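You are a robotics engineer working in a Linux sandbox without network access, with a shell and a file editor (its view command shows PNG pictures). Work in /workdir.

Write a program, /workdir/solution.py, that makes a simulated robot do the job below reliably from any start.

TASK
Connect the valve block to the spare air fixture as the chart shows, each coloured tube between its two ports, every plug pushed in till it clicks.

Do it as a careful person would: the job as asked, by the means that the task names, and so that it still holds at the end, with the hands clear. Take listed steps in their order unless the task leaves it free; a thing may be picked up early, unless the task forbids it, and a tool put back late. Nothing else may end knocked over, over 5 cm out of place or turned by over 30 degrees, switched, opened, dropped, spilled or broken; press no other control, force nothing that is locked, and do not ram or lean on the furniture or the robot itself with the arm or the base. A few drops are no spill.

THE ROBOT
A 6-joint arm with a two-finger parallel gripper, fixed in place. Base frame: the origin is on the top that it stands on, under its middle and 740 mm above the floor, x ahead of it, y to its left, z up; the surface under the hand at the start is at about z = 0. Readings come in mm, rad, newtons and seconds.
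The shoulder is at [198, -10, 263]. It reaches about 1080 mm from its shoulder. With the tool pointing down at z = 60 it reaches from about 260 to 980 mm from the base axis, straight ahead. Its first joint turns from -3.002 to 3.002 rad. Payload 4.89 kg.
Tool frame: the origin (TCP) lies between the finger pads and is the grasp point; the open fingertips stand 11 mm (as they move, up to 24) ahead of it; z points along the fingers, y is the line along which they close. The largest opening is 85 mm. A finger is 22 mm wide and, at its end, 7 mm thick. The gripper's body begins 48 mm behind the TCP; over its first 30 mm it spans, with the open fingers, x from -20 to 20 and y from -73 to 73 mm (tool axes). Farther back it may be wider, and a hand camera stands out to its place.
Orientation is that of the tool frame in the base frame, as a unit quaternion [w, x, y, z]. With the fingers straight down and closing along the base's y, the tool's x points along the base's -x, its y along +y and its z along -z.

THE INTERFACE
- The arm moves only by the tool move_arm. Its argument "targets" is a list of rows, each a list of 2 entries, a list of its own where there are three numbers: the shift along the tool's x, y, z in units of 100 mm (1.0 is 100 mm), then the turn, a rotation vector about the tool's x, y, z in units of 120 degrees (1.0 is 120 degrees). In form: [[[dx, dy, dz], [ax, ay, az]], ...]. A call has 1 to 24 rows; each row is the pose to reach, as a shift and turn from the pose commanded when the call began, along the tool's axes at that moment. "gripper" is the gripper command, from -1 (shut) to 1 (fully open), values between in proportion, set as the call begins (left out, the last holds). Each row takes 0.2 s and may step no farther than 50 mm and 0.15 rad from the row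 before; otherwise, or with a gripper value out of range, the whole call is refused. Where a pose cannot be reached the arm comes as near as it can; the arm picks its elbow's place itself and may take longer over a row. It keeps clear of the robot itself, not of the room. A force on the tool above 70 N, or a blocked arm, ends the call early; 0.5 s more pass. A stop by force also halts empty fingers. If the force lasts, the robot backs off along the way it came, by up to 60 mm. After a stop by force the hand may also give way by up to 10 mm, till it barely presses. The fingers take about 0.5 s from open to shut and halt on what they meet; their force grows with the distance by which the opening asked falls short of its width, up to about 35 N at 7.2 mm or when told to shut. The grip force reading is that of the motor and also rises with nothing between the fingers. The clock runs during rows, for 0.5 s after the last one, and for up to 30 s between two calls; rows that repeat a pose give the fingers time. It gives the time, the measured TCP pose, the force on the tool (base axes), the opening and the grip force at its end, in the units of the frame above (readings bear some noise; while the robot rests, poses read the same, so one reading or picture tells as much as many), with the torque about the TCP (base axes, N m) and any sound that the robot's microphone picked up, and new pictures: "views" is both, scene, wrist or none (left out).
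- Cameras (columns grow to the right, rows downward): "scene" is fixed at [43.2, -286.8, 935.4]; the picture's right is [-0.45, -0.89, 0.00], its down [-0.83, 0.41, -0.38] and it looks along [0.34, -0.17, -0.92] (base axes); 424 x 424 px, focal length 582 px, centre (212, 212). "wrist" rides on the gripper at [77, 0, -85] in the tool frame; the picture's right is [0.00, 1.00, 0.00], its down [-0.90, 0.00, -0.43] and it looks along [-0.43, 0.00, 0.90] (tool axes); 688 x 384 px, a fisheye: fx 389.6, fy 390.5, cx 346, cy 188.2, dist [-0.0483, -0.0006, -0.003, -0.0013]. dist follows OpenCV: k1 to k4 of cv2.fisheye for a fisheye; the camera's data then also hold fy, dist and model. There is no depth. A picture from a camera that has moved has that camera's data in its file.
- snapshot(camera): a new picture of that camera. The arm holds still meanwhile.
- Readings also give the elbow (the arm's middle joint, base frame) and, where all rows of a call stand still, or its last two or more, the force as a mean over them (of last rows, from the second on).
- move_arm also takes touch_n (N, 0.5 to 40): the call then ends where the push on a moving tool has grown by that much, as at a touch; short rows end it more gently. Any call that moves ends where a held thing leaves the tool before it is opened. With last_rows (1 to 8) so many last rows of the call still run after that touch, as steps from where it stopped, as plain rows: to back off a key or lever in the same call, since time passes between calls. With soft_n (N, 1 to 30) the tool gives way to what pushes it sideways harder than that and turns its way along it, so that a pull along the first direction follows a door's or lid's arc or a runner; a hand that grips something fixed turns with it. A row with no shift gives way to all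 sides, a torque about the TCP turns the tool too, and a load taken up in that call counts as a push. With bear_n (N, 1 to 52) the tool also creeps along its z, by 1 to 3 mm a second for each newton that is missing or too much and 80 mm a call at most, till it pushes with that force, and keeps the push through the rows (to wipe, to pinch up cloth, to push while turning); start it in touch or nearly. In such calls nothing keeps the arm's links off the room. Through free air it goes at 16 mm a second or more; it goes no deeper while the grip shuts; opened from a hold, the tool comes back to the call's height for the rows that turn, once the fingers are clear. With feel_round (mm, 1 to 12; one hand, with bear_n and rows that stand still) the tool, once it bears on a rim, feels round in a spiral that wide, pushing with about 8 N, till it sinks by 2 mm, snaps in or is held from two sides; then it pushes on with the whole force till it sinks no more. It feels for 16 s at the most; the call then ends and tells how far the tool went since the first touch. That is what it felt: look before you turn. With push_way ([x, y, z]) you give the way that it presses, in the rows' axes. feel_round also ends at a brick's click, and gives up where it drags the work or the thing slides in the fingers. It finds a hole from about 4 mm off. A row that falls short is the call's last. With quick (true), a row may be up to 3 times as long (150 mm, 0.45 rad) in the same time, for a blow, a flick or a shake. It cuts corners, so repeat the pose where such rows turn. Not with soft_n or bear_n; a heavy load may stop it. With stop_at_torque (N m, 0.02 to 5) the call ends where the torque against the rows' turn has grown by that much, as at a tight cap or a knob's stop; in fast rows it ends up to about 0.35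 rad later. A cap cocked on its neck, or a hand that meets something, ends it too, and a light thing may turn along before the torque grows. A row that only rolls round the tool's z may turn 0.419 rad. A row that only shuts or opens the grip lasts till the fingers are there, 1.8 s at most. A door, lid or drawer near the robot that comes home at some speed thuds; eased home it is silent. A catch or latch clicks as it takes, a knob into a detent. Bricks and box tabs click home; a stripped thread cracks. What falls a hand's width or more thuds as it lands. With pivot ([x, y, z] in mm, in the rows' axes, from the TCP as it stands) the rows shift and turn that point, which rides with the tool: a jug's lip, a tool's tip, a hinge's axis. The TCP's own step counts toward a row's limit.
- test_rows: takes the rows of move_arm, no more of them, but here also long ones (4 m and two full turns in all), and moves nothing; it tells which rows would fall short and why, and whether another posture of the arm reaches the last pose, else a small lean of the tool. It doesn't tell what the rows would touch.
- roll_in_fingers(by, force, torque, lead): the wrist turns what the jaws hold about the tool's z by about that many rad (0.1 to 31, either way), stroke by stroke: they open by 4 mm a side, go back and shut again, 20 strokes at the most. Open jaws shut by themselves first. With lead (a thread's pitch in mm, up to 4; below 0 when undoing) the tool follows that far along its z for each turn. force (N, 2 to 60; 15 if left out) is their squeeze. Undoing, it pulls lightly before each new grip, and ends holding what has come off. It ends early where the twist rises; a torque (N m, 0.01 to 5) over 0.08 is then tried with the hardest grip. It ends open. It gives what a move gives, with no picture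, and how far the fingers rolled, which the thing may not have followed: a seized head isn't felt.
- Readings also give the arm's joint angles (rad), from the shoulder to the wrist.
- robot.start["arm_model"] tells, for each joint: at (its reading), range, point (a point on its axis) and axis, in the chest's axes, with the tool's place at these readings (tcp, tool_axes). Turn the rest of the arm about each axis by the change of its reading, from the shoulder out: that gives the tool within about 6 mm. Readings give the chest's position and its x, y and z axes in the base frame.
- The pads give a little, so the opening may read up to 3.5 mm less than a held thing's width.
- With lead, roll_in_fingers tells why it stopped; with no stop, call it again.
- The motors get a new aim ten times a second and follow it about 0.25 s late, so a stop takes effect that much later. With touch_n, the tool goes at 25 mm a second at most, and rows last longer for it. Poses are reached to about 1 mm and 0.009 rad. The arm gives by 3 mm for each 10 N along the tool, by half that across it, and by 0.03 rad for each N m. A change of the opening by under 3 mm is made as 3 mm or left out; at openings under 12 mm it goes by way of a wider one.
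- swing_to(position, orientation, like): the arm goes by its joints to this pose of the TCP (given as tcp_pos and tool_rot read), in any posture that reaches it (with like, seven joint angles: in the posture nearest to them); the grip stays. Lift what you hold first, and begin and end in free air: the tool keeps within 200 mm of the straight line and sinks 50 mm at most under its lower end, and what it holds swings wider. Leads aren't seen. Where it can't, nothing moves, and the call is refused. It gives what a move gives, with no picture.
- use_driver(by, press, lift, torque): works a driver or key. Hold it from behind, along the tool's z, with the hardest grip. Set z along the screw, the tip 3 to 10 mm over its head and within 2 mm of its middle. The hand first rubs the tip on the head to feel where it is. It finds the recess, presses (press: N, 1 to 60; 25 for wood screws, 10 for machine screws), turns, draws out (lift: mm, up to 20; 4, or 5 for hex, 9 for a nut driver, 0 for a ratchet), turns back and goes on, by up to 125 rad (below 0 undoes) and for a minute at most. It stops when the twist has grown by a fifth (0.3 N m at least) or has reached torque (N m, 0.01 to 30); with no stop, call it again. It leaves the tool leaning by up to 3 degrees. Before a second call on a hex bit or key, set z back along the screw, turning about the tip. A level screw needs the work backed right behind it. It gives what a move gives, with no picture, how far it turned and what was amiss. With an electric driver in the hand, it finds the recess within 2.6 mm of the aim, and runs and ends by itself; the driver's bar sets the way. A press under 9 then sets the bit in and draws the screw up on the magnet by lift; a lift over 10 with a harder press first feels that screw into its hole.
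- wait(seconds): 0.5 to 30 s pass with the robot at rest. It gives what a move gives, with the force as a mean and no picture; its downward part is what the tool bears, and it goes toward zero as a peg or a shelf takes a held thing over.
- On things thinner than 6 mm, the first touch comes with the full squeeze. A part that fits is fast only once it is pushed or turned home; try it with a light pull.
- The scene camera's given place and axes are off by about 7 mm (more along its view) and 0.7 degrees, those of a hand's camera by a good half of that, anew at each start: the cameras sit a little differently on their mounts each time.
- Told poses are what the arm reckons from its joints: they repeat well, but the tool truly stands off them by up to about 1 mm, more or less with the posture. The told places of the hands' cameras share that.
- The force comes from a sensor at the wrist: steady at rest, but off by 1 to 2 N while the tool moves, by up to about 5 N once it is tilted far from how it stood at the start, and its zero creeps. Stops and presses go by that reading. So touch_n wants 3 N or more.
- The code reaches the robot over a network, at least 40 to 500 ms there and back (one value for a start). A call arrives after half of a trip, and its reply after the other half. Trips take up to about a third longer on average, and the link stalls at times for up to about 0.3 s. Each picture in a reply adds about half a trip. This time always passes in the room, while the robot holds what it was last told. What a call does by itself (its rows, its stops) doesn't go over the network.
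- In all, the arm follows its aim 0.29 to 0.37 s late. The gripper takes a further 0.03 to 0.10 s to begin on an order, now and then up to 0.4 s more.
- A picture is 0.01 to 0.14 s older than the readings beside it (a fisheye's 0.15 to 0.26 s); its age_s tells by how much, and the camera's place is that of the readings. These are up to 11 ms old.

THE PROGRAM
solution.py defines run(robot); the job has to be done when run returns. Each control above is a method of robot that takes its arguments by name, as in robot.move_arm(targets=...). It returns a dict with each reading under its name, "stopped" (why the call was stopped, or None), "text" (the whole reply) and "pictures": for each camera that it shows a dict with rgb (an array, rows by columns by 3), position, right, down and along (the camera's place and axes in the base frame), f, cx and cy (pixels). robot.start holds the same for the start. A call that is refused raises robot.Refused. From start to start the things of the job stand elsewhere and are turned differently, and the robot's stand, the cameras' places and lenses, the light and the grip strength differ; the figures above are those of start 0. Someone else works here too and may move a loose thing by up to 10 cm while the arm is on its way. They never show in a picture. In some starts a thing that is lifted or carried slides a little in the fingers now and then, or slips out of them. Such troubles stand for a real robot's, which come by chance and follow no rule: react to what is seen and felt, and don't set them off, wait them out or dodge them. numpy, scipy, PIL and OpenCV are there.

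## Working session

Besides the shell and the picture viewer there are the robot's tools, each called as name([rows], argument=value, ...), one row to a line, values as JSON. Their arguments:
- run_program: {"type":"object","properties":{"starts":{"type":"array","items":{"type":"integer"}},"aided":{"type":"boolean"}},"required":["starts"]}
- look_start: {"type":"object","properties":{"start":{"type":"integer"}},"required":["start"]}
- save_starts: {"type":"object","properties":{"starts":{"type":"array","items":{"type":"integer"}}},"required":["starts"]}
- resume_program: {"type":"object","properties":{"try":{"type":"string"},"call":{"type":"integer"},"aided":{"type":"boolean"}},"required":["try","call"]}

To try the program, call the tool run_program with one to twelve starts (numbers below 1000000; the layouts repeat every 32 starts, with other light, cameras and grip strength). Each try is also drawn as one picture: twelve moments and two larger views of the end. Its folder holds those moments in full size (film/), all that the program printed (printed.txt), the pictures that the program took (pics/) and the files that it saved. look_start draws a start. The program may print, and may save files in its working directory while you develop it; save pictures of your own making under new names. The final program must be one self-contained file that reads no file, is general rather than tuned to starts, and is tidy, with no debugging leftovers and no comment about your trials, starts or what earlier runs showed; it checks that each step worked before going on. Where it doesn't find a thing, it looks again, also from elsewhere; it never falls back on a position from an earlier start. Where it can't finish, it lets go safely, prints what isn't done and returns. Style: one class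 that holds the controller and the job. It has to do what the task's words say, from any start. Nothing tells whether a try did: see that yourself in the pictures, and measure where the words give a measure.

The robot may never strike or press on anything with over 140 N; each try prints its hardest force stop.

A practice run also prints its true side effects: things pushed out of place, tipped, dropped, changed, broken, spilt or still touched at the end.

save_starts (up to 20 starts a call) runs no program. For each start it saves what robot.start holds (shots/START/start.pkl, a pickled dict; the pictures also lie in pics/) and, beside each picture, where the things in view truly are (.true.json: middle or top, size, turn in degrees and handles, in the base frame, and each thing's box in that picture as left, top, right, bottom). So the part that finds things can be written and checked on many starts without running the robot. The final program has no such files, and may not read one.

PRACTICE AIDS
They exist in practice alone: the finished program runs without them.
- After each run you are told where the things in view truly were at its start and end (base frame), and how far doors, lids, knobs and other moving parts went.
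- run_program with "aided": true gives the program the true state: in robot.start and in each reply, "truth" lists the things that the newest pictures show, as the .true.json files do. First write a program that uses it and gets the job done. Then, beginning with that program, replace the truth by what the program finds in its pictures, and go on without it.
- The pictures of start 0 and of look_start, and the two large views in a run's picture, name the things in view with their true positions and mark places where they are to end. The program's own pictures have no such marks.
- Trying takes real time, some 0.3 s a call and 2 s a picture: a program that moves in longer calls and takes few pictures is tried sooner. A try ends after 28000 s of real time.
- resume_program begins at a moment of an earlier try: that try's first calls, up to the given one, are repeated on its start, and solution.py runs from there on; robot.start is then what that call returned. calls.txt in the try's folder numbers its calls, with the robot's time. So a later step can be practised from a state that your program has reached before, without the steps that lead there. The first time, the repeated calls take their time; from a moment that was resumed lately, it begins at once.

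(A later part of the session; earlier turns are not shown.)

```bash
cd /workdir && cp main.py tmp/main_v8.py; for d in runs/058_*; do echo "### $d $(grep -c UNPLUG $d/log.txt) unplug, $(grep -c 'push False' $d/log.txt) pushfail, $(grep -c 'take False' $d/log.txt) takefail, $(grep -c ASIDE $d/log.txt) aside, $(grep -c 'left the tool' $d/log.txt) slips, $(grep -c 'out of reach' $d/log.txt) reach, $(grep -c 'LOOK got' $d/log.txt) look, $(grep -c 'chart None' $d/log.txt) chart"; done; grep -v "pull dz.*True\|inhand\|went since\|\[\]$\|heard: snap" runs/058_start1000/log.txt | cut -c1-200
```

```text
### runs/058_start1000 1 unplug, 1 pushfail, 0 takefail, 0 aside, 1 slips, 0 reach, 0 look, 0 chart
### runs/058_start3208 0 unplug, 0 pushfail, 0 takefail, 0 aside, 0 slips, 0 reach, 0 look, 0 chart
### runs/058_start3211 0 unplug, 0 pushfail, 0 takefail, 0 aside, 0 slips, 0 reach, 0 look, 0 chart
### runs/058_start3212 0 unplug, 0 pushfail, 0 takefail, 0 aside, 0 slips, 0 reach, 0 look, 0 chart
### runs/058_start3213 0 unplug, 1 pushfail, 0 takefail, 0 aside, 0 slips, 0 reach, 0 look, 0 chart
### runs/058_start3214 0 unplug, 0 pushfail, 0 takefail, 0 aside, 0 slips, 0 reach, 0 look, 0 chart
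### runs/058_start3216 0 unplug, 0 pushfail, 0 takefail, 0 aside, 0 slips, 0 reach, 0 look, 0 chart
### runs/058_start3217 0 unplug, 1 pushfail, 0 takefail, 0 aside, 0 slips, 0 reach, 0 look, 0 chart
### runs/058_start3218 0 unplug, 0 pushfail, 0 takefail, 0 aside, 0 slips, 0 reach, 0 look, 0 chart
### runs/058_start3219 0 unplug, 0 pushfail, 0 takefail, 0 aside, 0 slips, 0 reach, 0 look, 0 chart
### runs/058_start3220 0 unplug, 0 pushfail, 0 takefail, 1 aside, 1 slips, 0 reach, 0 look, 0 chart
### runs/058_start3221 0 unplug, 0 pushfail, 0 takefail, 0 aside, 0 slips, 0 reach, 0 look, 0 chart
survey True [ 6.2  1.6  9.  -0.2  0.  -0.1] [[279.6601636466205, -544.7087331304328, 52.040803820255626], [384.4243719582613, -544.8251277493357, 56.148102163162136]] -0.1
chart {'red': (1, 0), 'blue': (3, 1), 'yellow': (0, 2), 'black': (4, 3), 'white': (2, 4)} -23.0
== first white n 18 t 40.9
  find 2 white 330.0 n 25  1.00 [ 443. -402.    6.   -1.   -0.] err [-2.   0.3  0.2] dip 0 | 0.98 [ 173. -400.    6.  180.   -0.] err [-0.5 -0.4  0.2] dip 0 
    plan [ 443. -402.    6.   -1.   -0.] None
    plan [ 173. -400.    6.  180.   -0.] 7.1
  find 3 white 40.0 n 33  0.99 [ 172. -400.    6.  180.   -0.] err [-0.6 -0.5  0.2] dip 0 
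  take True n 38 slant 45.0 kind (45.0, 0, 0.0) depth 5.3 open 24.0 w 13.0 clut 0.0 gap 14.0 [13.2 -0.  40. ]
  push True n 48 az 230 tip-port [  0.1  -0.7 -12.9] ang [230.2  47.1  -0. ]
== second white n 52 t 103.5
  find 5 white 150.0 n 60  0.95 [ 371. -361.   23.   68.   37.] err [-1.2  0.6 -2.1] dip -2 
    plan [ 371. -361.   23.   68.   37.] 5.0
  take True n 65 slant 35.0 kind (35.0, -15, 22.0) depth 5.3 open 24.0 w 13.0 clut 5.0 gap 12.4 [ 8.8  0.  42.7]
  push True n 82 az -15 tip-port [  1.3  -0.4 -13.8] ang [-15.4  34.5  -0.3]
== first red n 86 t 179.3
  find 7 red 330.0 n 93  0.99 [ 367. -294.    6.   -3.    0.] err [-0.7  0.1  0.2] dip 0 | 0.99 [  96. -287.    6.  180.    0.] err [-0.1  0.5  0.2] dip 0 
    plan [  96. -287.    6.  180.    0.] None
  find 8 red 40.0 n 101  0.98 [ 368. -295.    6.   -3.   -0.] err [-0.3 -0.1  0.2] dip 0 
  take True n 106 slant 45.0 kind (45.0, 0, 0.0) depth 5.3 open 24.0 w 13.0 clut 0.0 gap 14.0 [12.2 -0.  40.8]
  push True n 117 az 200 tip-port [  0.3  -0.  -13.6] ang [200.1  47.3   0.2]
== second red n 121 t 246.0
  find 10 red 150.0 n 129  0.99 [ 452. -401.   13.   63.   22.] err [-0.1  0.4 -0.2] dip -1 
  take True n 134 slant 35.0 kind (35.0, 0, 0.0) depth 10.0 open 24.0 w 13.0 clut 0.0 gap 13.7 [11.2  0.  38.1]
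  push True n 142 az 15 tip-port [  0.4  -0.2 -11.2] ang [14.6 37.4 -0.5]
== first yellow n 146 t 293.3
  find 12 yellow 330.0 n 153  0.97 [ 123. -326.    6.  177.    0.] err [ 1.6 -0.   0.2] dip 0 | 0.96 [ 388. -353.    6.  355.   -0.] err [-4.3  0.6  0.2] dip 0 
    plan [ 123. -326.    6.  177.    0.] 5.2
    plan [ 388. -353.    6.  355.   -0.] 4.8
  find 13 yellow 40.0 n 162  0.96 [ 390. -353.    6.   -5.   -0.] err [-2.   0.4  0.2] dip 0 
  take True n 167 slant 45.0 kind (45.0, 0, 0.0) depth 5.3 open 24.0 w 13.0 clut 0.1 gap 14.0 [12.5 -0.  39.6]
  push True n 178 az 195 tip-port [  0.3   0.1 -11.1] ang [195.   47.7   0.3]
== second yellow n 182 t 359.7
  find 15 yellow 150.0 n 190  0.99 [ 457. -372.   13.   60.   23.] err [-0.6 -0.4  0.1] dip -1 
  take True n 195 slant 35.0 kind (35.0, 0, 0.0) depth 10.0 open 24.0 w 13.0 clut 0.0 gap 13.7 [10.8  0.  38.3]
  push True n 204 az -15 tip-port [  1.   -0.6 -11.8] ang [-15.7  37.4  -0.5]
== first blue n 208 t 410.8
  find 17 blue 330.0 n 215  0.94 [ 132. -733.    6.  168.   -0.] err [0.2 0.3 0.2] dip 0 | 0.92 [ 394. -798.    6.  350.   -0.] err [-1.7  0.6  0.2] dip 0 
    plan [ 132. -733.    6.  168.   -0.] 10.8
    plan [ 394. -798.    6.  350.   -0.] 11.0
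  find 18 blue 40.0 n 224  0.89 [ 132. -734.    6.  168.   -0.] err [-0.1  0.1  0.2] dip 0 
  take True n 229 slant 45.0 kind (45.0, 0, 0.0) depth 5.3 open 24.0 w 13.0 clut 0.0 gap 14.0 [13.2  0.  40.3]
  push True n 238 az 162 tip-port [ -0.4  -0.2 -12.2] ang [162.4  47.7   0.5]
== second blue n 242 t 469.1
  find 20 blue 150.0 n 250  0.96 [ 423. -731.   22.  313.   46.] err [-1.  -0.2 -3.9] dip -1 
  take True n 255 slant 35.0 kind (35.0, -15, 22.0) depth 10.0 open 24.0 w 13.0 clut 0.3 gap 13.7 [10.7  0.  38.4]
  push False n 300 az 15 tip-port [-3.5  0.2 -3.3] ang [14.9 41.5 -0.3]
  LAY TIED
inspect n 313 t 639.2 1 struck {(1, 1)}
== second blue n 313 t 639.2
  find 22 blue 150.0 n 320  0.98 [ 427. -736.   16.  309.   30.] err [-0.7  1.  -0.9] dip -2 | 0.38 [ 390. -602.   86.  133.   55.] err [107.3 -18.1  20.9] dip -35 
    plan [ 427. -736.   16.  309.   30.] 13.7
  UNPLUG (0, 3) n 321
   ! call 326 t 672.0 pos [ 266.5 -580.5  106.5] F [0.1, -0.2, -2.0] gap 13.1 ['heard: pop']
  push True n 335 az 162 tip-port [ -0.4  -0.3 -11.2] ang [162.1  40.5  -0.1]
inspect n 346 t 709.3 1 struck {(1, 1)}
== second blue n 346 t 709.3
  find 24 blue 150.0 n 353  0.93 [ 433. -738.   12.  321.   21.] err [-1.3  0.5  0.3] dip -0 
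  take True n 358 slant 35.0 kind (35.0, 0, 0.0) depth 10.0 open 24.0 w 13.0 clut 0.0 gap 13.1 [10.7  0.  37.9]
   ! call 365 t 746.6 pos [ 397.8 -505.4   95. ] F [-0.2, 0.7, -0.6] gap 12.4 ['stopped in row 4: the force on the tool changed by as much as was asked; the commanded pose now lies on the ro']
  push True n 367 az 15 tip-port [  1.7   0.2 -11.2] ang [14.7 37.7 -0.5]
== first black n 371 t 758.8
  find 26 black 330.0 n 378  0.91 [ 436. -711.    6.   16.    0.] err [-0.2  0.6  0.2] dip 0 | 0.84 [ 178. -789.    6.  192.    0.] err [0.7 1.5 0.2] dip 0 
    plan [ 436. -711.    6.   16.    0.] 4.5
    plan [ 178. -789.    6.  192.    0.] 4.7
  find 27 black 40.0 n 387  0.62 [ 435. -711.    6.   14.   -0.] err [-0.8 -0.1  0.2] dip 0 
  take True n 392 slant 45.0 kind (45.0, 0, 0.0) depth 5.3 open 24.0 w 13.0 clut 0.0 gap 14.0 [11.9 -0.  40.2]
   ! call 394 t 791.3 pos [ 392.2 -721.6  174.7] F [-1.1, -0.1, -0.9] gap 0.0 ['stopped in row 8: the held thing left the tool; the commanded pose is now the measured one']
== first black n 397 t 796.1
  find 28 black 330.0 n 404  0.93 [ 448. -694.    6.   19.    0.] err [-0.9  0.5  0.2] dip 0 | 0.86 [ 192. -784.    5.  202.    6.] err [ 0.7  0.9 -1.7] dip 6 
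    plan [ 192. -784.    5.  202.    6.] None
  find 29 black 40.0 n 412  0.79 [ 447. -694.    6.   18.   -0.] err [-1.1  0.2  0.2] dip 0 
  take True n 417 slant 45.0 kind (45.0, 0, 0.0) depth 5.3 open 24.0 w 13.0 clut 0.0 gap 14.0 [13.2 -0.  40. ]
  push True n 427 az 165 tip-port [  0.4  -0.3 -12.6] ang [165.4  47.6   0.5]
== second black n 431 t 860.2
  find 31 black 150.0 n 439  0.82 [ 455. -739.   16.  315.   29.] err [ 0.2 -0.7 -0.2] dip -0 
  take True n 444 slant 35.0 kind (35.0, 0, 0.0) depth 10.0 open 24.0 w 13.0 clut 0.0 gap 14.0 [10.8 -0.  38.9]
  push True n 453 az 15 tip-port [  0.9  -0.4 -13.2] ang [14.7 37.2 -0.1]
inspect n 464 t 921.5 10 struck set()
VERDICT [('white', 1)]
```

```bash
cd /workdir && python3 tmp/st.py 05[078] | cut -c1-150
```

```text
45 150 perp y along tilt calls ok back side z dlean spin skew
clean 128 mean [  0.1   0.1   0.4   1.6   1.    1.    0.1   0.2 -13.2   2.4   0.    0. ] sd [0.7 0.4 0.9 2.  0.  0.  0.7 0.5 1.  0.4 0.  0. ]
[[ -1.1   0.7  -0.6   1.    4.    1.   -0.4   0.9 -15.7   5.8   0.    0. ]
 [ -0.8  -0.    0.7   1.    2.    1.   -1.8   0.7 -13.3   6.1   0.    0. ]
 [ -0.1   0.1   0.2   1.    2.    1.   -2.3   0.3 -13.2   6.4   0.    0. ]
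 [  0.   -0.    0.7   2.    4.    1.    0.6   0.1 -16.1   5.5   0.    0. ]
 [  0.   -0.2   1.1   2.    2.    1.   -1.7   1.1 -15.    6.1   0.    0. ]
 [  0.   -0.    0.3   2.    5.    1.    1.1  -0.4 -15.    0.4   0.    0. ]
 [ -0.6   1.    1.4   2.    5.    1.    1.3   0.  -12.8  -0.3   0.    0. ]
 [  0.7   0.1   0.6   1.    4.    1.   -0.8   0.2 -13.2   6.1   0.    0. ]
 [  1.6  -0.2  -0.6   9.    5.    1.   -4.5   0.4 -14.2   8.5   0.    0. ]
 [ -0.1  -0.2  -0.1   1.    2.    1.   -1.8   0.6 -14.    6.2   0.    0. ]
 [  1.8   0.3  -0.3   6.    2.    1.   -2.7   0.1 -13.8   7.3   0.    0. ]
 [ -0.1  -0.1   2.    2.    4.    1.   -2.2   0.2 -13.4   6.1   0.    0. ]
 [  0.1  -0.1   0.6   1.    4.    1.   -2.3  -0.8 -13.    6.6   0.    0. ]
 [  0.1  -0.6   0.4   1.    2.    1.   -0.7   0.6 -11.9   6.6   0.    0. ]
 [  0.4  -0.6   0.6   1.    2.    1.   -1.1   0.2 -14.7   6.3   0.    0. ]
 [ -0.6  -0.4   0.9   1.    4.    1.   -1.8   0.3 -12.1   6.6   0.    0. ]
 [  0.7  -0.2  -0.4   1.    2.    1.   -2.2   0.4 -14.3   6.3   0.    0. ]
 [ -0.9  -0.6   0.4   0.    4.    1.    0.4  -0.2 -13.3   6.3   0.    0. ]
 [ -0.1  -0.   -0.6   1.    4.    1.   -2.2  -0.4 -14.5   6.5   0.    0. ]
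 [ -1.9   0.5   1.1  17.    3.    1.   -0.7   0.3 -13.6  10.7   0.    0. ]
 [  0.9  -0.1   0.1   6.    2.    1.   -0.8   0.3 -12.9   6.2   0.    0. ]
 [ -1.4  -0.5  -1.3   1.    4.    1.   -0.3   1.4 -14.8   6.3   0.    0. ]]
35 163 perp y along tilt calls ok back side z dlean spin skew
clean 107 mean [ -0.3  -0.    0.3   1.3   1.    1.    0.6  -0.1 -13.4   1.6   0.1   0.1] sd [0.9 0.4 1.2 1.  0.  0.  1.  0.5 1.3 1.  4.3 4.8]
[[  2.2  -0.1   0.9   3.    2.    1.   -2.5   0.1 -13.2   3.9  15.  -12. ]
 [ -1.4   0.4   1.2   5.    2.    1.   -0.   -0.1 -13.1   4.4   0.    0. ]
 [ -0.8  -0.7  -0.7   2.    5.    1.    2.   -0.2 -15.1  -1.9   0.    0. ]
 [ -1.7  -0.8  -0.2   4.    2.    1.    0.3  -0.4 -14.    4.4   0.    0. ]
 [ -0.3  -0.5   0.5   3.    2.    1.   -0.5  -0.1 -12.8   3.6   0.    0. ]
 [ -0.5  -0.2   1.    4.    2.    1.   -0.3  -0.7 -13.2   4.    0.    0. ]
 [ -0.4  -0.8   3.2   5.    2.    1.   -1.7   0.1  -9.5   3.7   0.    0. ]
 [  0.8  -0.2   1.5   1.    4.    1.   -0.7  -0.2 -13.2   5.9   0.    0. ]
 [  1.9   0.2  -2.8   6.   13.    1.   -0.   -0.5 -14.6   4.3 -15.   22. ]
 [ -0.2   0.4   0.1   1.    4.    1.   -0.6  -0.3 -14.2   6.5   0.    0. ]
 [  0.6   0.8   1.4   0.    3.    1.   -1.2   0.2 -13.9   9.1   0.    0. ]
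 [ -2.2  -0.   -0.1   4.    2.    1.    0.7  -1.  -14.1   6.7 -30.   12. ]
 [  0.1  -0.1  -0.7   0.    5.    1.    0.7   0.2 -14.2  -0.1   0.    0. ]
 [ -0.4  -0.3  -0.4   1.    4.    1.   -0.9  -0.1 -14.3   5.9  15.  -12. ]
 [ -0.1   0.5   0.1   1.    4.    1.   -1.2  -0.1 -13.1   5.7   0.    0. ]
 [ -0.3   0.4   0.5   1.    4.    1.    0.3   0.4 -13.6   6.2 -30.    0. ]
 [  0.7  -0.2   1.4   0.    2.    1.    0.4   0.2 -12.2   5.8   0.    0. ]
 [ -0.3  -0.   -1.    1.    4.    1.    0.7  -0.3 -13.7   6.2   0.    0. ]
 [  2.2   0.3  -2.3   3.    7.    1.   -1.   -0.2 -14.2   4.6  15.    0. ]
 [  0.3   0.1  -0.1   1.    4.    1.   -0.3   0.6 -13.2   5.7   0.    0. ]
 [ -1.9  -0.2  -1.2   0.    4.    1.    1.4   0.1 -14.9   6.5   0.    0. ]
 [ -0.1   0.2  -1.1   2.    5.    1.   -0.2  -0.5 -13.9  -0.1 -30.    0. ]
 [ -0.6   0.    0.7   0.    4.    1.   -0.9  -1.  -13.    5.6   0.    0. ]
 [  0.6   0.1  -1.    1.    6.    1.    0.3  -0.8 -14.7   3.3   0.    0. ]
 [ -0.7   0.    4.7  10.    8.    0.   -0.   -0.8   9.6   3.6   0.    0. ]
 [  0.5   0.    0.3   1.    4.    1.   -0.1  -0.9 -14.3   5.8   0.    0. ]
 [ -0.5  -0.3   0.    1.    4.    1.   -0.7  -0.7 -14.5   6.2   0.    0. ]
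 [  0.9  -0.3   0.4   1.    4.    1.   -0.2  -1.2 -13.4   5.6   0.    0. ]
 [ -0.1   0.8   0.5   1.    4.    1.   -0.4  -0.9 -12.6   5.9   0.    0. ]
 [ -0.8   0.1  -0.3   1.    4.    1.   -0.6  -1.1 -14.2   6.3   0.    0. ]
 [  0.3  -0.1   1.9   5.    5.    1.   -0.7   0.5 -12.2  -1.5   0.   22. ]
 [ -0.1   0.4   2.6   3.    2.    1.   -0.6   0.8 -10.6   2.4   0.    0. ]
 [ -3.9  -0.4   1.3   8.    4.    0.    7.5   0.6   9.3   1.7   0.    0. ]
 [  0.5  -0.1   0.5   1.    4.    1.   -1.2  -0.4 -13.2   5.9   0.    0. ]
 [  0.6   0.2  -0.7   7.    5.    1.    1.4  -0.  -13.8  -0.5 -15.   22. ]
 [  4.4   0.1  -3.8   6.   28.    0.   -3.3   1.1  -3.3   6.5 -15.   22. ]
 [ -1.6   0.2   1.9   3.    2.    1.    1.7  -0.2 -11.2   2.7   0.    0. ]
 [  1.6  -0.2  -1.1   1.    4.    1.   -3.1  -0.7 -15.9   6.1 -15.    0. ]
 [  0.7  -0.3  -2.7   2.    2.    1.   -1.4  -0.5 -16.7   6.    0.    0. ]
 [  0.1  -0.2  -1.3   1.    4.    1.   -1.9  -0.4 -16.4   6.4   0.    0. ]
 [ -0.4  -0.5   0.9   0.    4.    1.   -0.7  -0.2 -13.8   5.9   0.    0. ]
 [ -0.6  -0.8   0.1   0.    4.    1.   -0.1  -0.5 -13.5   5.9   0.    0. ]
 [ -0.    0.4  -0.5   1.    4.    1.   -0.8   0.8 -14.7   6.    0.    0. ]
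 [ -1.2  -0.2  -1.1   1.    4.    1.   -0.1  -0.4 -15.1   6.2  15.  -12. ]
 [ -1.7  -0.3  -0.1   0.    4.    1.    0.6  -0.  -14.1   6.4   0.    0. ]
 [ -2.2   0.5   2.5   7.    5.    0.   -4.2   1.4   9.6   1.5   0.    0. ]
 [  1.2  -0.1  -0.8   1.    4.    1.   -1.1  -0.7 -13.5   4.5   0.    0. ]
 [ -0.    0.4  -0.6   1.    4.    1.   -0.   -0.4 -14.4   6.    0.    0. ]
 [  5.5  -0.3  11.    8.    1.    0.    0.2   1.1  11.4   2.   15.  -12. ]
 [ -0.7   0.3   2.6   7.    6.    1.    0.7   0.2 -11.9  -0.8  15.    0. ]
 [  1.5   0.4   2.7   1.    4.    1.   -1.6   0.  -10.4   4.7   0.    0. ]
 [  0.7  -0.3   0.5   0.    4.    1.    0.8  -0.1 -13.9   6.    0.    0. ]
 [ -0.3   0.4  -0.8   1.    5.    1.    2.5  -0.4 -14.3   0.3   0.    0. ]
 [  0.8  -0.4   3.2   6.    3.    1.   -1.8   0.5 -10.3   6.1   0.    0. ]
 [  0.   -0.1  -1.2   0.    5.    1.    0.8   0.3 -14.5   0.4   0.    0. ]
 [ -0.8   0.4   0.2   1.    4.    1.    0.1  -0.5 -14.1   5.5   0.    0. ]]
```

```bash
cd /workdir && cp main.py solution.py && python3 -m pyflakes solution.py 2>&1 | head; grep -n "open(\|pickle\|truth" solution.py; awk 'length>160' solution.py | wc -l
```

```text
python3.13: No module named pyflakes
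0
```

run_program(starts=[4022,4023,4024,4025,4026,4027,4028,4029,4030,4031,4032,4033])

```text
start 4022: the program ran to its end; ended at 593 s after 332 calls; force stops 0; side effects: none; picture: runs/059_start4022/film.png
truly, at the start (base frame, mm): red air tube middle [262.0, -345.0, 4.0]; red plug middle [405.0, -329.0, 6.0], turned -83.0 degrees; red plug middle [119.0, -365.0, 6.0], turned -83.0 degrees; blue air tube middle [303.0, -720.0, 4.0]; blue plug middle [447.0, -708.0, 6.0], turned -86.0 degrees; blue plug middle [159.0, -729.0, 6.0], turned -86.0 degrees; yellow air tube middle [245.0, -396.0, 4.0]; yellow plug middle [389.0, -396.0, 6.0], turned -89.0 degrees; yellow plug middle [101.0, -400.0, 6.0], turned -89.0 degrees; black air tube middle [328.0, -794.0, 4.0]; black plug middle [467.0, -756.0, 6.0], turned -76.0 degrees; black plug middle [188.0, -828.0, 6.0], turned -76.0 degrees; white air tube middle [348.0, -231.0, 4.0]; white plug middle [482.0, -286.0, 6.0], turned -111.0 degrees; white plug middle [214.0, -180.0, 6.0], turned -111.0 degrees; filter bowl middle [415.0, -25.0, 47.0], turned -90.0 degrees
truly, at the end (base frame, mm): red air tube middle [338.0, -491.0, 135.0]; red plug middle [385.0, -473.0, 63.0], turned -89.0 degrees; red plug middle [280.0, -509.0, 59.0], turned -71.0 degrees; blue air tube middle [338.0, -551.0, 134.0]; blue plug middle [385.0, -509.0, 63.0], turned -47.0 degrees; blue plug middle [280.0, -581.0, 59.0], turned -108.0 degrees; yellow air tube middle [335.0, -503.0, 134.0]; yellow plug middle [385.0, -545.0, 63.0], turned -120.0 degrees; yellow plug middle [280.0, -473.0, 59.0], turned -75.0 degrees; black air tube middle [337.0, -607.0, 135.0]; black plug middle [385.0, -581.0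, 63.0], turned -76.0 degrees; black plug middle [280.0, -617.0, 59.0], turned -105.0 degrees; white air tube middle [337.0, -569.0, 132.0]; white plug middle [384.0, -617.0, 63.0], turned -101.0 degrees; white plug middle [280.0, -545.0, 59.0], turned -41.0 degrees

start 4023: the program ran to its end; ended at 591 s after 339 calls; force stops 0; side effects: none; picture: runs/059_start4023/film.png
truly, at the start (base frame, mm): red air tube middle [301.0, -266.0, 6.0]; red plug middle [435.0, -212.0, 6.0], turned -68.0 degrees; red plug middle [169.0, -324.0, 7.0], turned -68.0 degrees; blue air tube middle [272.0, -685.0, 4.0]; blue plug middle [413.0, -716.0, 6.0], turned -103.0 degrees; blue plug middle [132.0, -650.0, 6.0], turned -103.0 degrees; yellow air tube middle [202.0, -426.0, 4.0]; yellow plug middle [345.0, -404.0, 6.0], turned -81.0 degrees; yellow plug middle [61.0, -451.0, 6.0], turned -81.0 degrees; black air tube middle [329.0, -747.0, 4.0]; black plug middle [473.0, -738.0, 6.0], turned -87.0 degrees; black plug middle [185.0, -751.0, 6.0], turned -87.0 degrees; white air tube middle [215.0, -295.0, 4.0]; white plug middle [347.0, -353.0, 6.0], turned -113.0 degrees; white plug middle [81.0, -241.0, 6.0], turned -113.0 degrees; element retainer middle [180.0, -55.0, 10.0], turned -90.0 degrees
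truly, at the end (base frame, mm): red air tube middle [339.0, -500.0, 134.0]; red plug middle [280.0, -509.0, 59.0], turned 106.0 degrees; red plug middle [385.0, -473.0, 63.0], turned 71.0 degrees; blue air tube middle [338.0, -551.0, 134.0]; blue plug middle [385.0, -509.0, 63.0], turned -45.0 degrees; blue plug middle [280.0, -581.0, 59.0], turned -107.0 degrees; yellow air tube middle [335.0, -508.0, 135.0]; yellow plug middle [385.0, -545.0, 63.0], turned -121.0 degrees; yellow plug middle [280.0, -473.0, 59.0], turned -74.0 degrees; black air tube middle [338.0, -600.0, 136.0]; black plug middle [280.0, -617.0, 59.0], turned 74.0 degrees; black plug middle [385.0, -581.0, 63.0], turned 100.0 degrees; white air tube middle [340.0, -570.0, 132.0]; white plug middle [280.0, -545.0, 59.0], turned 139.0 degrees; white plug middle [385.0, -617.0, 63.0], turned 43.0 degrees

start 4024: the program ran to its end; ended at 604 s after 335 calls; force stops 0; side effects: none; picture: runs/059_start4024/film.png
truly, at the start (base frame, mm): red air tube middle [264.0, -267.0, 4.0]; red plug middle [406.0, -294.0, 6.0], turned -100.0 degrees; red plug middle [122.0, -244.0, 6.0], turned -100.0 degrees; blue air tube middle [342.0, -696.0, 4.0]; blue plug middle [485.0, -675.0, 6.0], turned -82.0 degrees; blue plug middle [199.0, -713.0, 6.0], turned -82.0 degrees; yellow air tube middle [248.0, -331.0, 4.0]; yellow plug middle [390.0, -356.0, 6.0], turned -99.0 degrees; yellow plug middle [105.0, -311.0, 6.0], turned -99.0 degrees; black air tube middle [240.0, -831.0, 4.0]; black plug middle [384.0, -836.0, 6.0], turned -93.0 degrees; black plug middle [96.0, -822.0, 6.0], turned -93.0 degrees; white air tube middle [358.0, -239.0, 4.0]; white plug middle [494.0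, -286.0, 6.0], turned -108.0 degrees; white plug middle [221.0, -196.0, 6.0], turned -108.0 degrees; leaflet middle [631.0, 60.0, 133.0], turned -90.0 degrees
truly, at the end (base frame, mm): red air tube middle [339.0, -500.0, 133.0]; red plug middle [280.0, -509.0, 59.0], turned 109.0 degrees; red plug middle [385.0, -473.0, 63.0], turned 62.0 degrees; blue air tube middle [339.0, -549.0, 134.0]; blue plug middle [280.0, -581.0, 59.0], turned 71.0 degrees; blue plug middle [385.0, -509.0, 63.0], turned 111.0 degrees; yellow air tube middle [336.0, -507.0, 134.0]; yellow plug middle [385.0, -545.0, 63.0], turned -119.0 degrees; yellow plug middle [280.0, -473.0, 59.0], turned -75.0 degrees; black air tube middle [338.0, -606.0, 135.0]; black plug middle [385.0, -581.0, 63.0], turned -86.0 degrees; black plug middle [280.0, -617.0, 59.0], turned -105.0 degrees; white air tube middle [339.0, -569.0, 132.0]; white plug middle [385.0, -617.0, 63.0], turned -135.0 degrees; white plug middle [280.0, -545.0, 59.0], turned -40.0 degrees

start 4025: the program ran to its end; ended at 697 s after 330 calls; force stops 0; side effects: none; picture: runs/059_start4025/film.png
truly, at the start (base frame, mm): red air tube middle [210.0, -278.0, 4.0]; red plug middle [343.0, -221.0, 6.0], turned -67.0 degrees; red plug middle [80.0, -339.0, 6.0], turned -66.0 degrees; blue air tube middle [310.0, -707.0, 4.0]; blue plug middle [454.0, -700.0, 6.0], turned -88.0 degrees; blue plug middle [166.0, -710.0, 6.0], turned -88.0 degrees; yellow air tube middle [324.0, -361.0, 4.0]; yellow plug middle [468.0, -358.0, 6.0], turned -88.0 degrees; yellow plug middle [180.0, -367.0, 6.0], turned -88.0 degrees; black air tube middle [259.0, -831.0, 4.0]; black plug middle [400.0, -861.0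, 6.0], turned -103.0 degrees; black plug middle [119.0, -798.0, 6.0], turned -103.0 degrees; white air tube middle [371.0, -274.0, 5.0]; white plug middle [487.0, -196.0, 6.0], turned -67.0 degrees; white plug middle [293.0, -391.0, 7.0], turned -23.0 degrees; tube chart middle [619.0, -534.0, 133.0], turned -89.0 degrees
truly, at the end (base frame, mm): red air tube middle [339.0, -488.0, 135.0]; red plug middle [385.0, -473.0, 63.0], turned -104.0 degrees; red plug middle [280.0, -509.0, 59.0], turned -69.0 degrees; blue air tube middle [338.0, -551.0, 134.0]; blue plug middle [385.0, -509.0, 63.0], turned -62.0 degrees; blue plug middle [280.0, -581.0, 59.0], turned -107.0 degrees; yellow air tube middle [334.0, -503.0, 134.0]; yellow plug middle [385.0, -545.0, 63.0], turned -122.0 degrees; yellow plug middle [280.0, -473.0, 59.0], turned -74.0 degrees; black air tube middle [338.0, -602.0, 136.0]; black plug middle [280.0, -617.0, 59.0], turned 70.0 degrees; black plug middle [385.0, -581.0, 63.0], turned 85.0 degrees; white air tube middle [339.0, -571.0, 132.0]; white plug middle [280.0, -545.0, 59.0], turned 140.0 degrees; white plug middle [385.0, -617.0, 63.0], turned 44.0 degrees

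start 4026: the program ran to its end; ended at 652 s after 369 calls; force stops 0; side effects: none; picture: runs/059_start4026/film.png
truly, at the start (base frame, mm): red air tube middle [238.0, -398.0, 6.0]; red plug middle [375.0, -354.0, 7.0], turned -71.0 degrees; red plug middle [102.0, -445.0, 6.0], turned -71.0 degrees; blue air tube middle [311.0, -693.0, 4.0]; blue plug middle [455.0, -695.0, 6.0], turned -92.0 degrees; blue plug middle [167.0, -687.0, 6.0], turned -92.0 degrees; yellow air tube middle [314.0, -372.0, 4.0]; yellow plug middle [456.0, -397.0, 6.0], turned -99.0 degrees; yellow plug middle [171.0, -351.0, 6.0], turned -99.0 degrees; black air tube middle [378.0, -750.0, 4.0]; black plug middle [522.0, -760.0, 6.0], turned -95.0 degrees; black plug middle [235.0, -735.0, 6.0], turned -95.0 degrees; white air tube middle [251.0, -245.0, 4.0]; white plug middle [395.0, -239.0, 6.0], turned -87.0 degrees; white plug middle [107.0, -254.0, 6.0], turned -87.0 degrees
truly, at the end (base frame, mm): red air tube middle [339.0, -486.0, 135.0]; red plug middle [385.0, -473.0, 63.0], turned -105.0 degrees; red plug middle [280.0, -509.0, 59.0], turned -71.0 degrees; blue air tube middle [338.0, -550.0, 134.0]; blue plug middle [280.0, -581.0, 59.0], turned 71.0 degrees; blue plug middle [385.0, -509.0, 63.0], turned 103.0 degrees; yellow air tube middle [335.0, -502.0, 134.0]; yellow plug middle [385.0, -545.0, 63.0], turned -133.0 degrees; yellow plug middle [280.0, -473.0, 59.0], turned -74.0 degrees; black air tube middle [337.0, -606.0, 135.0]; black plug middle [385.0, -581.0, 63.0], turned -46.0 degrees; black plug middle [280.0, -617.0, 59.0], turned -105.0 degrees; white air tube middle [339.0, -564.0, 129.0]; white plug middle [280.0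, -545.0, 59.0], turned 171.0 degrees; white plug middle [385.0, -617.0, 63.0], turned 45.0 degrees

start 4027: the program ran to its end; ended at 669 s after 329 calls; force stops 0; side effects: none; picture: runs/059_start4027/film.png
truly, at the start (base frame, mm): red air tube middle [227.0, -307.0, 4.0]; red plug middle [369.0, -290.0, 6.0], turned -82.0 degrees; red plug middle [85.0, -332.0, 6.0], turned -81.0 degrees; blue air tube middle [334.0, -641.0, 4.0]; blue plug middle [478.0, -635.0, 6.0], turned -88.0 degrees; blue plug middle [190.0, -644.0, 6.0], turned -88.0 degrees; yellow air tube middle [324.0, -330.0, 4.0]; yellow plug middle [467.0, -313.0, 6.0], turned -85.0 degrees; yellow plug middle [181.0, -341.0, 6.0], turned -92.0 degrees; black air tube middle [274.0, -685.0, 4.0]; black plug middle [417.0, -670.0, 6.0], turned -85.0 degrees; black plug middle [130.0, -696.0, 6.0], turned -85.0 degrees; white air tube middle [343.0, -204.0, 4.0]; white plug middle [486.0, -188.0, 6.0], turned -83.0 degrees; white plug middle [200.0, -224.0, 6.0], turned -83.0 degrees; tube chart middle [623.0, -506.0, 133.0], turned -90.0 degrees
truly, at the end (base frame, mm): red air tube middle [340.0, -447.0, 134.0]; red plug middle [280.0, -459.0, 59.0], turned 110.0 degrees; red plug middle [385.0, -423.0, 63.0], turned 63.0 degrees; blue air tube middle [339.0, -497.0, 134.0]; blue plug middle [280.0, -531.0, 59.0], turned 72.0 degrees; blue plug middle [385.0, -459.0, 63.0], turned 106.0 degrees; yellow air tube middle [336.0, -458.0, 134.0]; yellow plug middle [280.0, -423.0, 59.0], turned 103.0 degrees; yellow plug middle [385.0, -495.0, 63.0], turned 42.0 degrees; black air tube middle [338.0, -557.0, 135.0]; black plug middle [385.0, -531.0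, 63.0], turned -57.0 degrees; black plug middle [280.0, -567.0, 59.0], turned -105.0 degrees; white air tube middle [339.0, -519.0, 132.0]; white plug middle [385.0, -567.0, 63.0], turned -108.0 degrees; white plug middle [280.0, -495.0, 59.0], turned -40.0 degrees

start 4028: the program ran to its end; ended at 690 s after 361 calls; force stops 0; side effects: none; picture: runs/059_start4028/film.png
truly, at the start (base frame, mm): red air tube middle [223.0, -311.0, 4.0]; red plug middle [367.0, -299.0, 6.0], turned -84.0 degrees; red plug middle [80.0, -327.0, 6.0], turned -84.0 degrees; blue air tube middle [302.0, -662.0, 4.0]; blue plug middle [445.0, -647.0, 6.0], turned -85.0 degrees; blue plug middle [158.0, -672.0, 6.0], turned -85.0 degrees; yellow air tube middle [307.0, -325.0, 4.0]; yellow plug middle [449.0, -302.0, 6.0], turned -80.0 degrees; yellow plug middle [166.0, -353.0, 6.0], turned -80.0 degrees; black air tube middle [197.0, -715.0, 4.0]; black plug middle [330.0, -770.0, 6.0], turned -113.0 degrees; black plug middle [65.0, -656.0, 6.0], turned -113.0 degrees; white air tube middle [356.0, -193.0, 4.0]; white plug middle [497.0, -219.0, 6.0], turned -100.0 degrees; white plug middle [213.0, -171.0, 6.0], turned -100.0 degrees
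truly, at the end (base frame, mm): red air tube middle [340.0, -438.0, 135.0]; red plug middle [385.0, -423.0, 64.0], turned -108.0 degrees; red plug middle [280.0, -459.0, 59.0], turned -71.0 degrees; blue air tube middle [338.0, -501.0, 134.0]; blue plug middle [385.0, -459.0, 63.0], turned -45.0 degrees; blue plug middle [280.0, -531.0, 59.0], turned -108.0 degrees; yellow air tube middle [335.0, -453.0, 134.0]; yellow plug middle [385.0, -495.0, 63.0], turned -121.0 degrees; yellow plug middle [280.0, -423.0, 59.0], turned -75.0 degrees; black air tube middle [337.0, -548.0, 136.0]; black plug middle [280.0, -567.0, 59.0], turned 105.0 degrees; black plug middle [386.0, -531.0, 63.0], turned 107.0 degrees; white air tube middle [339.0, -518.0, 132.0]; white plug middle [385.0, -567.0, 63.0], turned -135.0 degrees; white plug middle [280.0, -495.0, 59.0], turned -41.0 degrees

start 4029: the program ran to its end; ended at 638 s after 335 calls; force stops 0; side effects: none; picture: runs/059_start4029/film.png
truly, at the start (base frame, mm): red air tube middle [223.0, -301.0, 4.0]; red plug middle [365.0, -273.0, 6.0], turned -78.0 degrees; red plug middle [83.0, -334.0, 6.0], turned -78.0 degrees; blue air tube middle [195.0, -618.0, 4.0]; blue plug middle [332.0, -655.0, 6.0], turned -96.0 degrees; blue plug middle [77.0, -541.0, 6.0], turned -133.0 degrees; yellow air tube middle [335.0, -316.0, 4.0]; yellow plug middle [479.0, -304.0, 6.0], turned -84.0 degrees; yellow plug middle [192.0, -333.0, 6.0], turned -84.0 degrees; black air tube middle [357.0, -738.0, 4.0]; black plug middle [499.0, -762.0, 6.0], turned -100.0 degrees; black plug middle [216.0, -711.0, 6.0], turned -100.0 degrees; white air tube middle [325.0, -215.0, 4.0]; white plug middle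 [467.0, -192.0, 6.0], turned -80.0 degrees; white plug middle [183.0, -242.0, 6.0], turned -80.0 degrees
truly, at the end (base frame, mm): red air tube middle [339.0, -452.0, 133.0]; red plug middle [280.0, -459.0, 59.0], turned 109.0 degrees; red plug middle [385.0, -423.0, 63.0], turned 61.0 degrees; blue air tube middle [339.0, -501.0, 134.0]; blue plug middle [385.0, -459.0, 63.0], turned -73.0 degrees; blue plug middle [280.0, -531.0, 59.0], turned -109.0 degrees; yellow air tube middle [335.0, -459.0, 135.0]; yellow plug middle [385.0, -495.0, 63.0], turned -123.0 degrees; yellow plug middle [280.0, -423.0, 59.0], turned -75.0 degrees; black air tube middle [338.0, -550.0, 136.0]; black plug middle [280.0, -567.0, 59.0], turned 75.0 degrees; black plug middle [385.0, -531.0, 63.0], turned 100.0 degrees; white air tube middle [340.0, -520.0, 132.0]; white plug middle [280.0, -495.0, 59.0], turned 139.0 degrees; white plug middle [385.0, -567.0, 63.0], turned 45.0 degrees

start 4030: the program ran to its end; ended at 750 s after 430 calls; force stops 0; side effects: none; picture: runs/059_start4030/film.png
truly, at the start (base frame, mm): red air tube middle [304.0, -328.0, 4.0]; red plug middle [447.0, -346.0, 6.0], turned -96.0 degrees; red plug middle [161.0, -314.0, 6.0], turned -96.0 degrees; blue air tube middle [261.0, -752.0, 4.0]; blue plug middle [398.0, -797.0, 6.0], turned -109.0 degrees; blue plug middle [125.0, -704.0, 6.0], turned -109.0 degrees; yellow air tube middle [204.0, -397.0, 4.0]; yellow plug middle [345.0, -365.0, 6.0], turned -76.0 degrees; yellow plug middle [65.0, -433.0, 6.0], turned -76.0 degrees; black air tube middle [324.0, -734.0, 5.0]; black plug middle [468.0, -721.0, 6.0], turned -86.0 degrees; black plug middle [181.0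, -744.0, 7.0], turned -84.0 degrees; white air tube middle [218.0, -224.0, 4.0]; white plug middle [357.0, -187.0, 6.0], turned -75.0 degrees; white plug middle [80.0, -264.0, 6.0], turned -75.0 degrees
truly, at the end (base frame, mm): red air tube middle [338.0, -487.0, 136.0]; red plug middle [385.0, -473.0, 63.0], turned -103.0 degrees; red plug middle [280.0, -509.0, 59.0], turned -71.0 degrees; blue air tube middle [337.0, -548.0, 134.0]; blue plug middle [280.0, -581.0, 59.0], turned 71.0 degrees; blue plug middle [385.0, -509.0, 63.0], turned 75.0 degrees; yellow air tube middle [333.0, -507.0, 134.0]; yellow plug middle [280.0, -473.0, 59.0], turned 104.0 degrees; yellow plug middle [385.0, -545.0, 63.0], turned 43.0 degrees; black air tube middle [338.0, -601.0, 136.0]; black plug middle [280.0, -617.0, 59.0], turned 76.0 degrees; black plug middle [385.0, -581.0, 63.0], turned 92.0 degrees; white air tube middle [338.0, -575.0, 133.0]; white plug middle [280.0, -545.0, 59.0], turned 79.0 degrees; white plug middle [385.0, -617.0, 63.0], turned 107.0 degrees

start 4031: the program ran to its end; ended at 615 s after 328 calls; force stops 0; side effects: none; picture: runs/059_start4031/film.png
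truly, at the start (base frame, mm): red air tube middle [258.0, -285.0, 4.0]; red plug middle [398.0, -316.0, 6.0], turned -102.0 degrees; red plug middle [116.0, -258.0, 6.0], turned -102.0 degrees; blue air tube middle [348.0, -706.0, 4.0]; blue plug middle [492.0, -699.0, 6.0], turned -88.0 degrees; blue plug middle [204.0, -709.0, 6.0], turned -88.0 degrees; yellow air tube middle [261.0, -342.0, 4.0]; yellow plug middle [405.0, -354.0, 6.0], turned -94.0 degrees; yellow plug middle [117.0, -335.0, 6.0], turned -94.0 degrees; black air tube middle [306.0, -792.0, 4.0]; black plug middle [447.0, -820.0, 6.0], turned -102.0 degrees; black plug middle [165.0, -760.0, 6.0], turned -102.0 degrees; white air tube middle [322.0, -240.0, 4.0]; white plug middle [466.0, -242.0, 6.0], turned -90.0 degrees; white plug middle [178.0, -243.0, 6.0], turned -90.0 degrees; tube chart middle [624.0, -545.0, 133.0], turned -90.0 degrees
truly, at the end (base frame, mm): red air tube middle [340.0, -503.0, 133.0]; red plug middle [280.0, -509.0, 59.0], turned 109.0 degrees; red plug middle [385.0, -473.0, 63.0], turned 63.0 degrees; blue air tube middle [339.0, -550.0, 134.0]; blue plug middle [280.0, -581.0, 59.0], turned 72.0 degrees; blue plug middle [385.0, -509.0, 63.0], turned 108.0 degrees; yellow air tube middle [335.0, -509.0, 134.0]; yellow plug middle [385.0, -545.0, 63.0], turned -120.0 degrees; yellow plug middle [280.0, -473.0, 59.0], turned -75.0 degrees; black air tube middle [338.0, -601.0, 136.0]; black plug middle [280.0, -617.0, 59.0], turned 74.0 degrees; black plug middle [385.0, -581.0, 63.0], turned 95.0 degrees; white air tube middle [340.0, -571.0, 132.0]; white plug middle [280.0, -545.0, 59.0], turned 139.0 degrees; white plug middle [385.0, -617.0, 63.0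], turned 49.0 degrees

start 4032: the program ran to its end; ended at 802 s after 445 calls; force stops 0; side effects: none; picture: runs/059_start4032/film.png
truly, at the start (base frame, mm): red air tube middle [209.0, -222.0, 4.0]; red plug middle [352.0, -215.0, 6.0], turned -87.0 degrees; red plug middle [65.0, -232.0, 6.0], turned -87.0 degrees; blue air tube middle [251.0, -675.0, 4.0]; blue plug middle [391.0, -711.0, 6.0], turned -105.0 degrees; blue plug middle [113.0, -635.0, 6.0], turned -105.0 degrees; yellow air tube middle [293.0, -270.0, 4.0]; yellow plug middle [436.0, -262.0, 6.0], turned -86.0 degrees; yellow plug middle [149.0, -283.0, 6.0], turned -86.0 degrees; black air tube middle [299.0, -615.0, 4.0]; black plug middle [441.0, -634.0, 6.0], turned -99.0 degrees; black plug middle [157.0, -592.0, 6.0], turned -99.0 degrees; white air tube middle [272.0, -305.0, 4.0]; white plug middle [416.0, -299.0, 6.0], turned -87.0 degrees; white plug middle [128.0, -315.0, 6.0], turned -87.0 degrees; tube chart middle [613.0, -453.0, 133.0], turned -91.0 degrees
truly, at the end (base frame, mm): red air tube middle [339.0, -386.0, 136.0]; red plug middle [385.0, -373.0, 63.0], turned -152.0 degrees; red plug middle [280.0, -409.0, 59.0], turned -11.0 degrees; blue air tube middle [338.0, -450.0, 134.0]; blue plug middle [280.0, -481.0, 59.0], turned 67.0 degrees; blue plug middle [385.0, -409.0, 63.0], turned 90.0 degrees; yellow air tube middle [332.0, -410.0, 134.0]; yellow plug middle [280.0, -373.0, 59.0], turned 104.0 degrees; yellow plug middle [385.0, -445.0, 63.0], turned 42.0 degrees; black air tube middle [337.0, -502.0, 136.0]; black plug middle [280.0, -517.0, 59.0], turned 69.0 degrees; black plug middle [385.0, -481.0, 63.0], turned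 85.0 degrees; white air tube middle [340.0, -465.0, 130.0]; white plug middle [280.0, -445.0, 59.0], turned 173.0 degrees; white plug middle [385.0, -517.0, 63.0], turned 142.0 degrees

start 4033: the program ran to its end; ended at 566 s after 318 calls; force stops 0; side effects: none; picture: runs/059_start4033/film.png
truly, at the start (base frame, mm): red air tube middle [219.0, -335.0, 7.0]; red plug middle [342.0, -261.0, 6.0], turned -54.0 degrees; red plug middle [93.0, -406.0, 6.0], turned -61.0 degrees; blue air tube middle [213.0, -681.0, 4.0]; blue plug middle [350.0, -725.0, 6.0], turned -109.0 degrees; blue plug middle [77.0, -633.0, 6.0], turned -109.0 degrees; yellow air tube middle [207.0, -432.0, 4.0]; yellow plug middle [344.0, -388.0, 6.0], turned -71.0 degrees; yellow plug middle [76.0, -490.0, 6.0], turned -64.0 degrees; black air tube middle [318.0, -754.0, 4.0]; black plug middle [459.0, -723.0, 6.0], turned -78.0 degrees; black plug middle [177.0, -782.0, 6.0], turned -78.0 degrees; white air tube middle [285.0, -329.0, 4.0]; white plug middle [421.0, -376.0, 6.0], turned -107.0 degrees; white plug middle [145.0, -294.0, 6.0], turned -100.0 degrees
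truly, at the end (base frame, mm): red air tube middle [340.0, -497.0, 134.0]; red plug middle [280.0, -509.0, 59.0], turned 112.0 degrees; red plug middle [385.0, -473.0, 63.0], turned 72.0 degrees; blue air tube middle [339.0, -550.0, 134.0]; blue plug middle [385.0, -509.0, 63.0], turned -45.0 degrees; blue plug middle [280.0, -581.0, 59.0], turned -108.0 degrees; yellow air tube middle [335.0, -509.0, 135.0]; yellow plug middle [280.0, -473.0, 59.0], turned 104.0 degrees; yellow plug middle [385.0, -545.0, 63.0], turned 31.0 degrees; black air tube middle [338.0, -606.0, 135.0]; black plug middle [385.0, -581.0, 63.0], turned -70.0 degrees; black plug middle [280.0, -617.0, 59.0], turned -104.0 degrees; white air tube middle [339.0, -569.0, 132.0]; white plug middle [385.0, -617.0, 63.0], turned -109.0 degrees; white plug middle [280.0, -545.0, 59.0], turned -41.0 degrees
```

```bash
cd /workdir && ls runs/059_start4032; head -c 1500 runs/059_start4032/calls.txt; echo; wc -c runs/059_*/printed.txt; grep -c -i "left the tool\|thud" runs/059_*/calls.txt
```

```text
calls.txt
film
film.png
pics
printed.txt
solution.py
1 1.5 s move_arm
2 3.4 s move_arm
3 3.5 s snapshot
4 7.4 s move_arm
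5 7.5 s snapshot
6 11.3 s move_arm
7 11.4 s snapshot
8 15.4 s move_arm
9 15.5 s snapshot
10 18.9 s move_arm
11 18.9 s snapshot
12 22.7 s move_arm
13 22.8 s snapshot
14 30.7 s move_arm
15 32.6 s move_arm
16 32.7 s snapshot
17 33.2 s test_rows
18 38.0 s move_arm
19 38.1 s snapshot
20 40.3 s move_arm
21 40.4 s snapshot
22 42.6 s move_arm
23 42.7 s snapshot
24 44.6 s test_rows
25 44.8 s test_rows
26 45.0 s test_rows
27 48.5 s move_arm
28 48.6 s snapshot
29 50.8 s move_arm
30 50.9 s snapshot
31 53.0 s move_arm
32 53.1 s snapshot
33 54.7 s test_rows
34 58.0 s move_arm
35 58.1 s snapshot
36 60.7 s move_arm
37 62.0 s move_arm
38 62.1 s test_rows
39 66.4 s move_arm
40 66.5 s test_rows
41 72.0 s move_arm
42 77.5 s move_arm
43 80.6 s move_arm
44 82.6 s move_arm
45 84.1 s move_arm
46 87.4 s move_arm
47 88.7 s move_arm
48 90.5 s move_arm
49 91.8 s move_arm
50 93.5 s move_arm
51 93.6 s test_rows
52 99.1 s move_arm
53 100.9 s move_arm
54 101.0 s snapshot
55 102.9 s move_arm
56 103.0 s snapshot
57 105.2 s move_arm
58 105.3 s snapshot
59 107.8 s test_rows
60 111.7 s move_arm
61 111.8 s snapshot
62 114.3 s move_arm
63 115.6 s move_arm
64 121.2 s move_arm
65 122.9 s move_arm
66 123.0 s test_rows
67 127.1 s move_arm
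68 129.0 s move_arm
69 130.4 s move_arm
70 135.9 s move_arm
71 140.6 s move_arm
72 142.6 s move_arm
73 143.9 s move_arm
74 145.2 s move_arm
75 146.9 s move_arm
76 147.1 s test_rows
77 149.4 s move_arm
78 149.5 s snap
0 runs/059_start4022/printed.txt
0 runs/059_start4023/printed.txt
0 runs/059_start4024/printed.txt
0 runs/059_start4025/printed.txt
0 runs/059_start4026/printed.txt
0 runs/059_start4027/printed.txt
0 runs/059_start4028/printed.txt
0 runs/059_start4029/printed.txt
0 runs/059_start4030/printed.txt
0 runs/059_start4031/printed.txt
0 runs/059_start4032/printed.txt
0 runs/059_start4033/printed.txt
0 total
runs/059_start4022/calls.txt:0
runs/059_start4023/calls.txt:0
runs/059_start4024/calls.txt:0
runs/059_start4025/calls.txt:0
runs/059_start4026/calls.txt:0
runs/059_start4027/calls.txt:0
runs/059_start4028/calls.txt:0
runs/059_start4029/calls.txt:0
runs/059_start4030/calls.txt:0
runs/059_start4031/calls.txt:0
runs/059_start4032/calls.txt:0
runs/059_start4033/calls.txt:0
```

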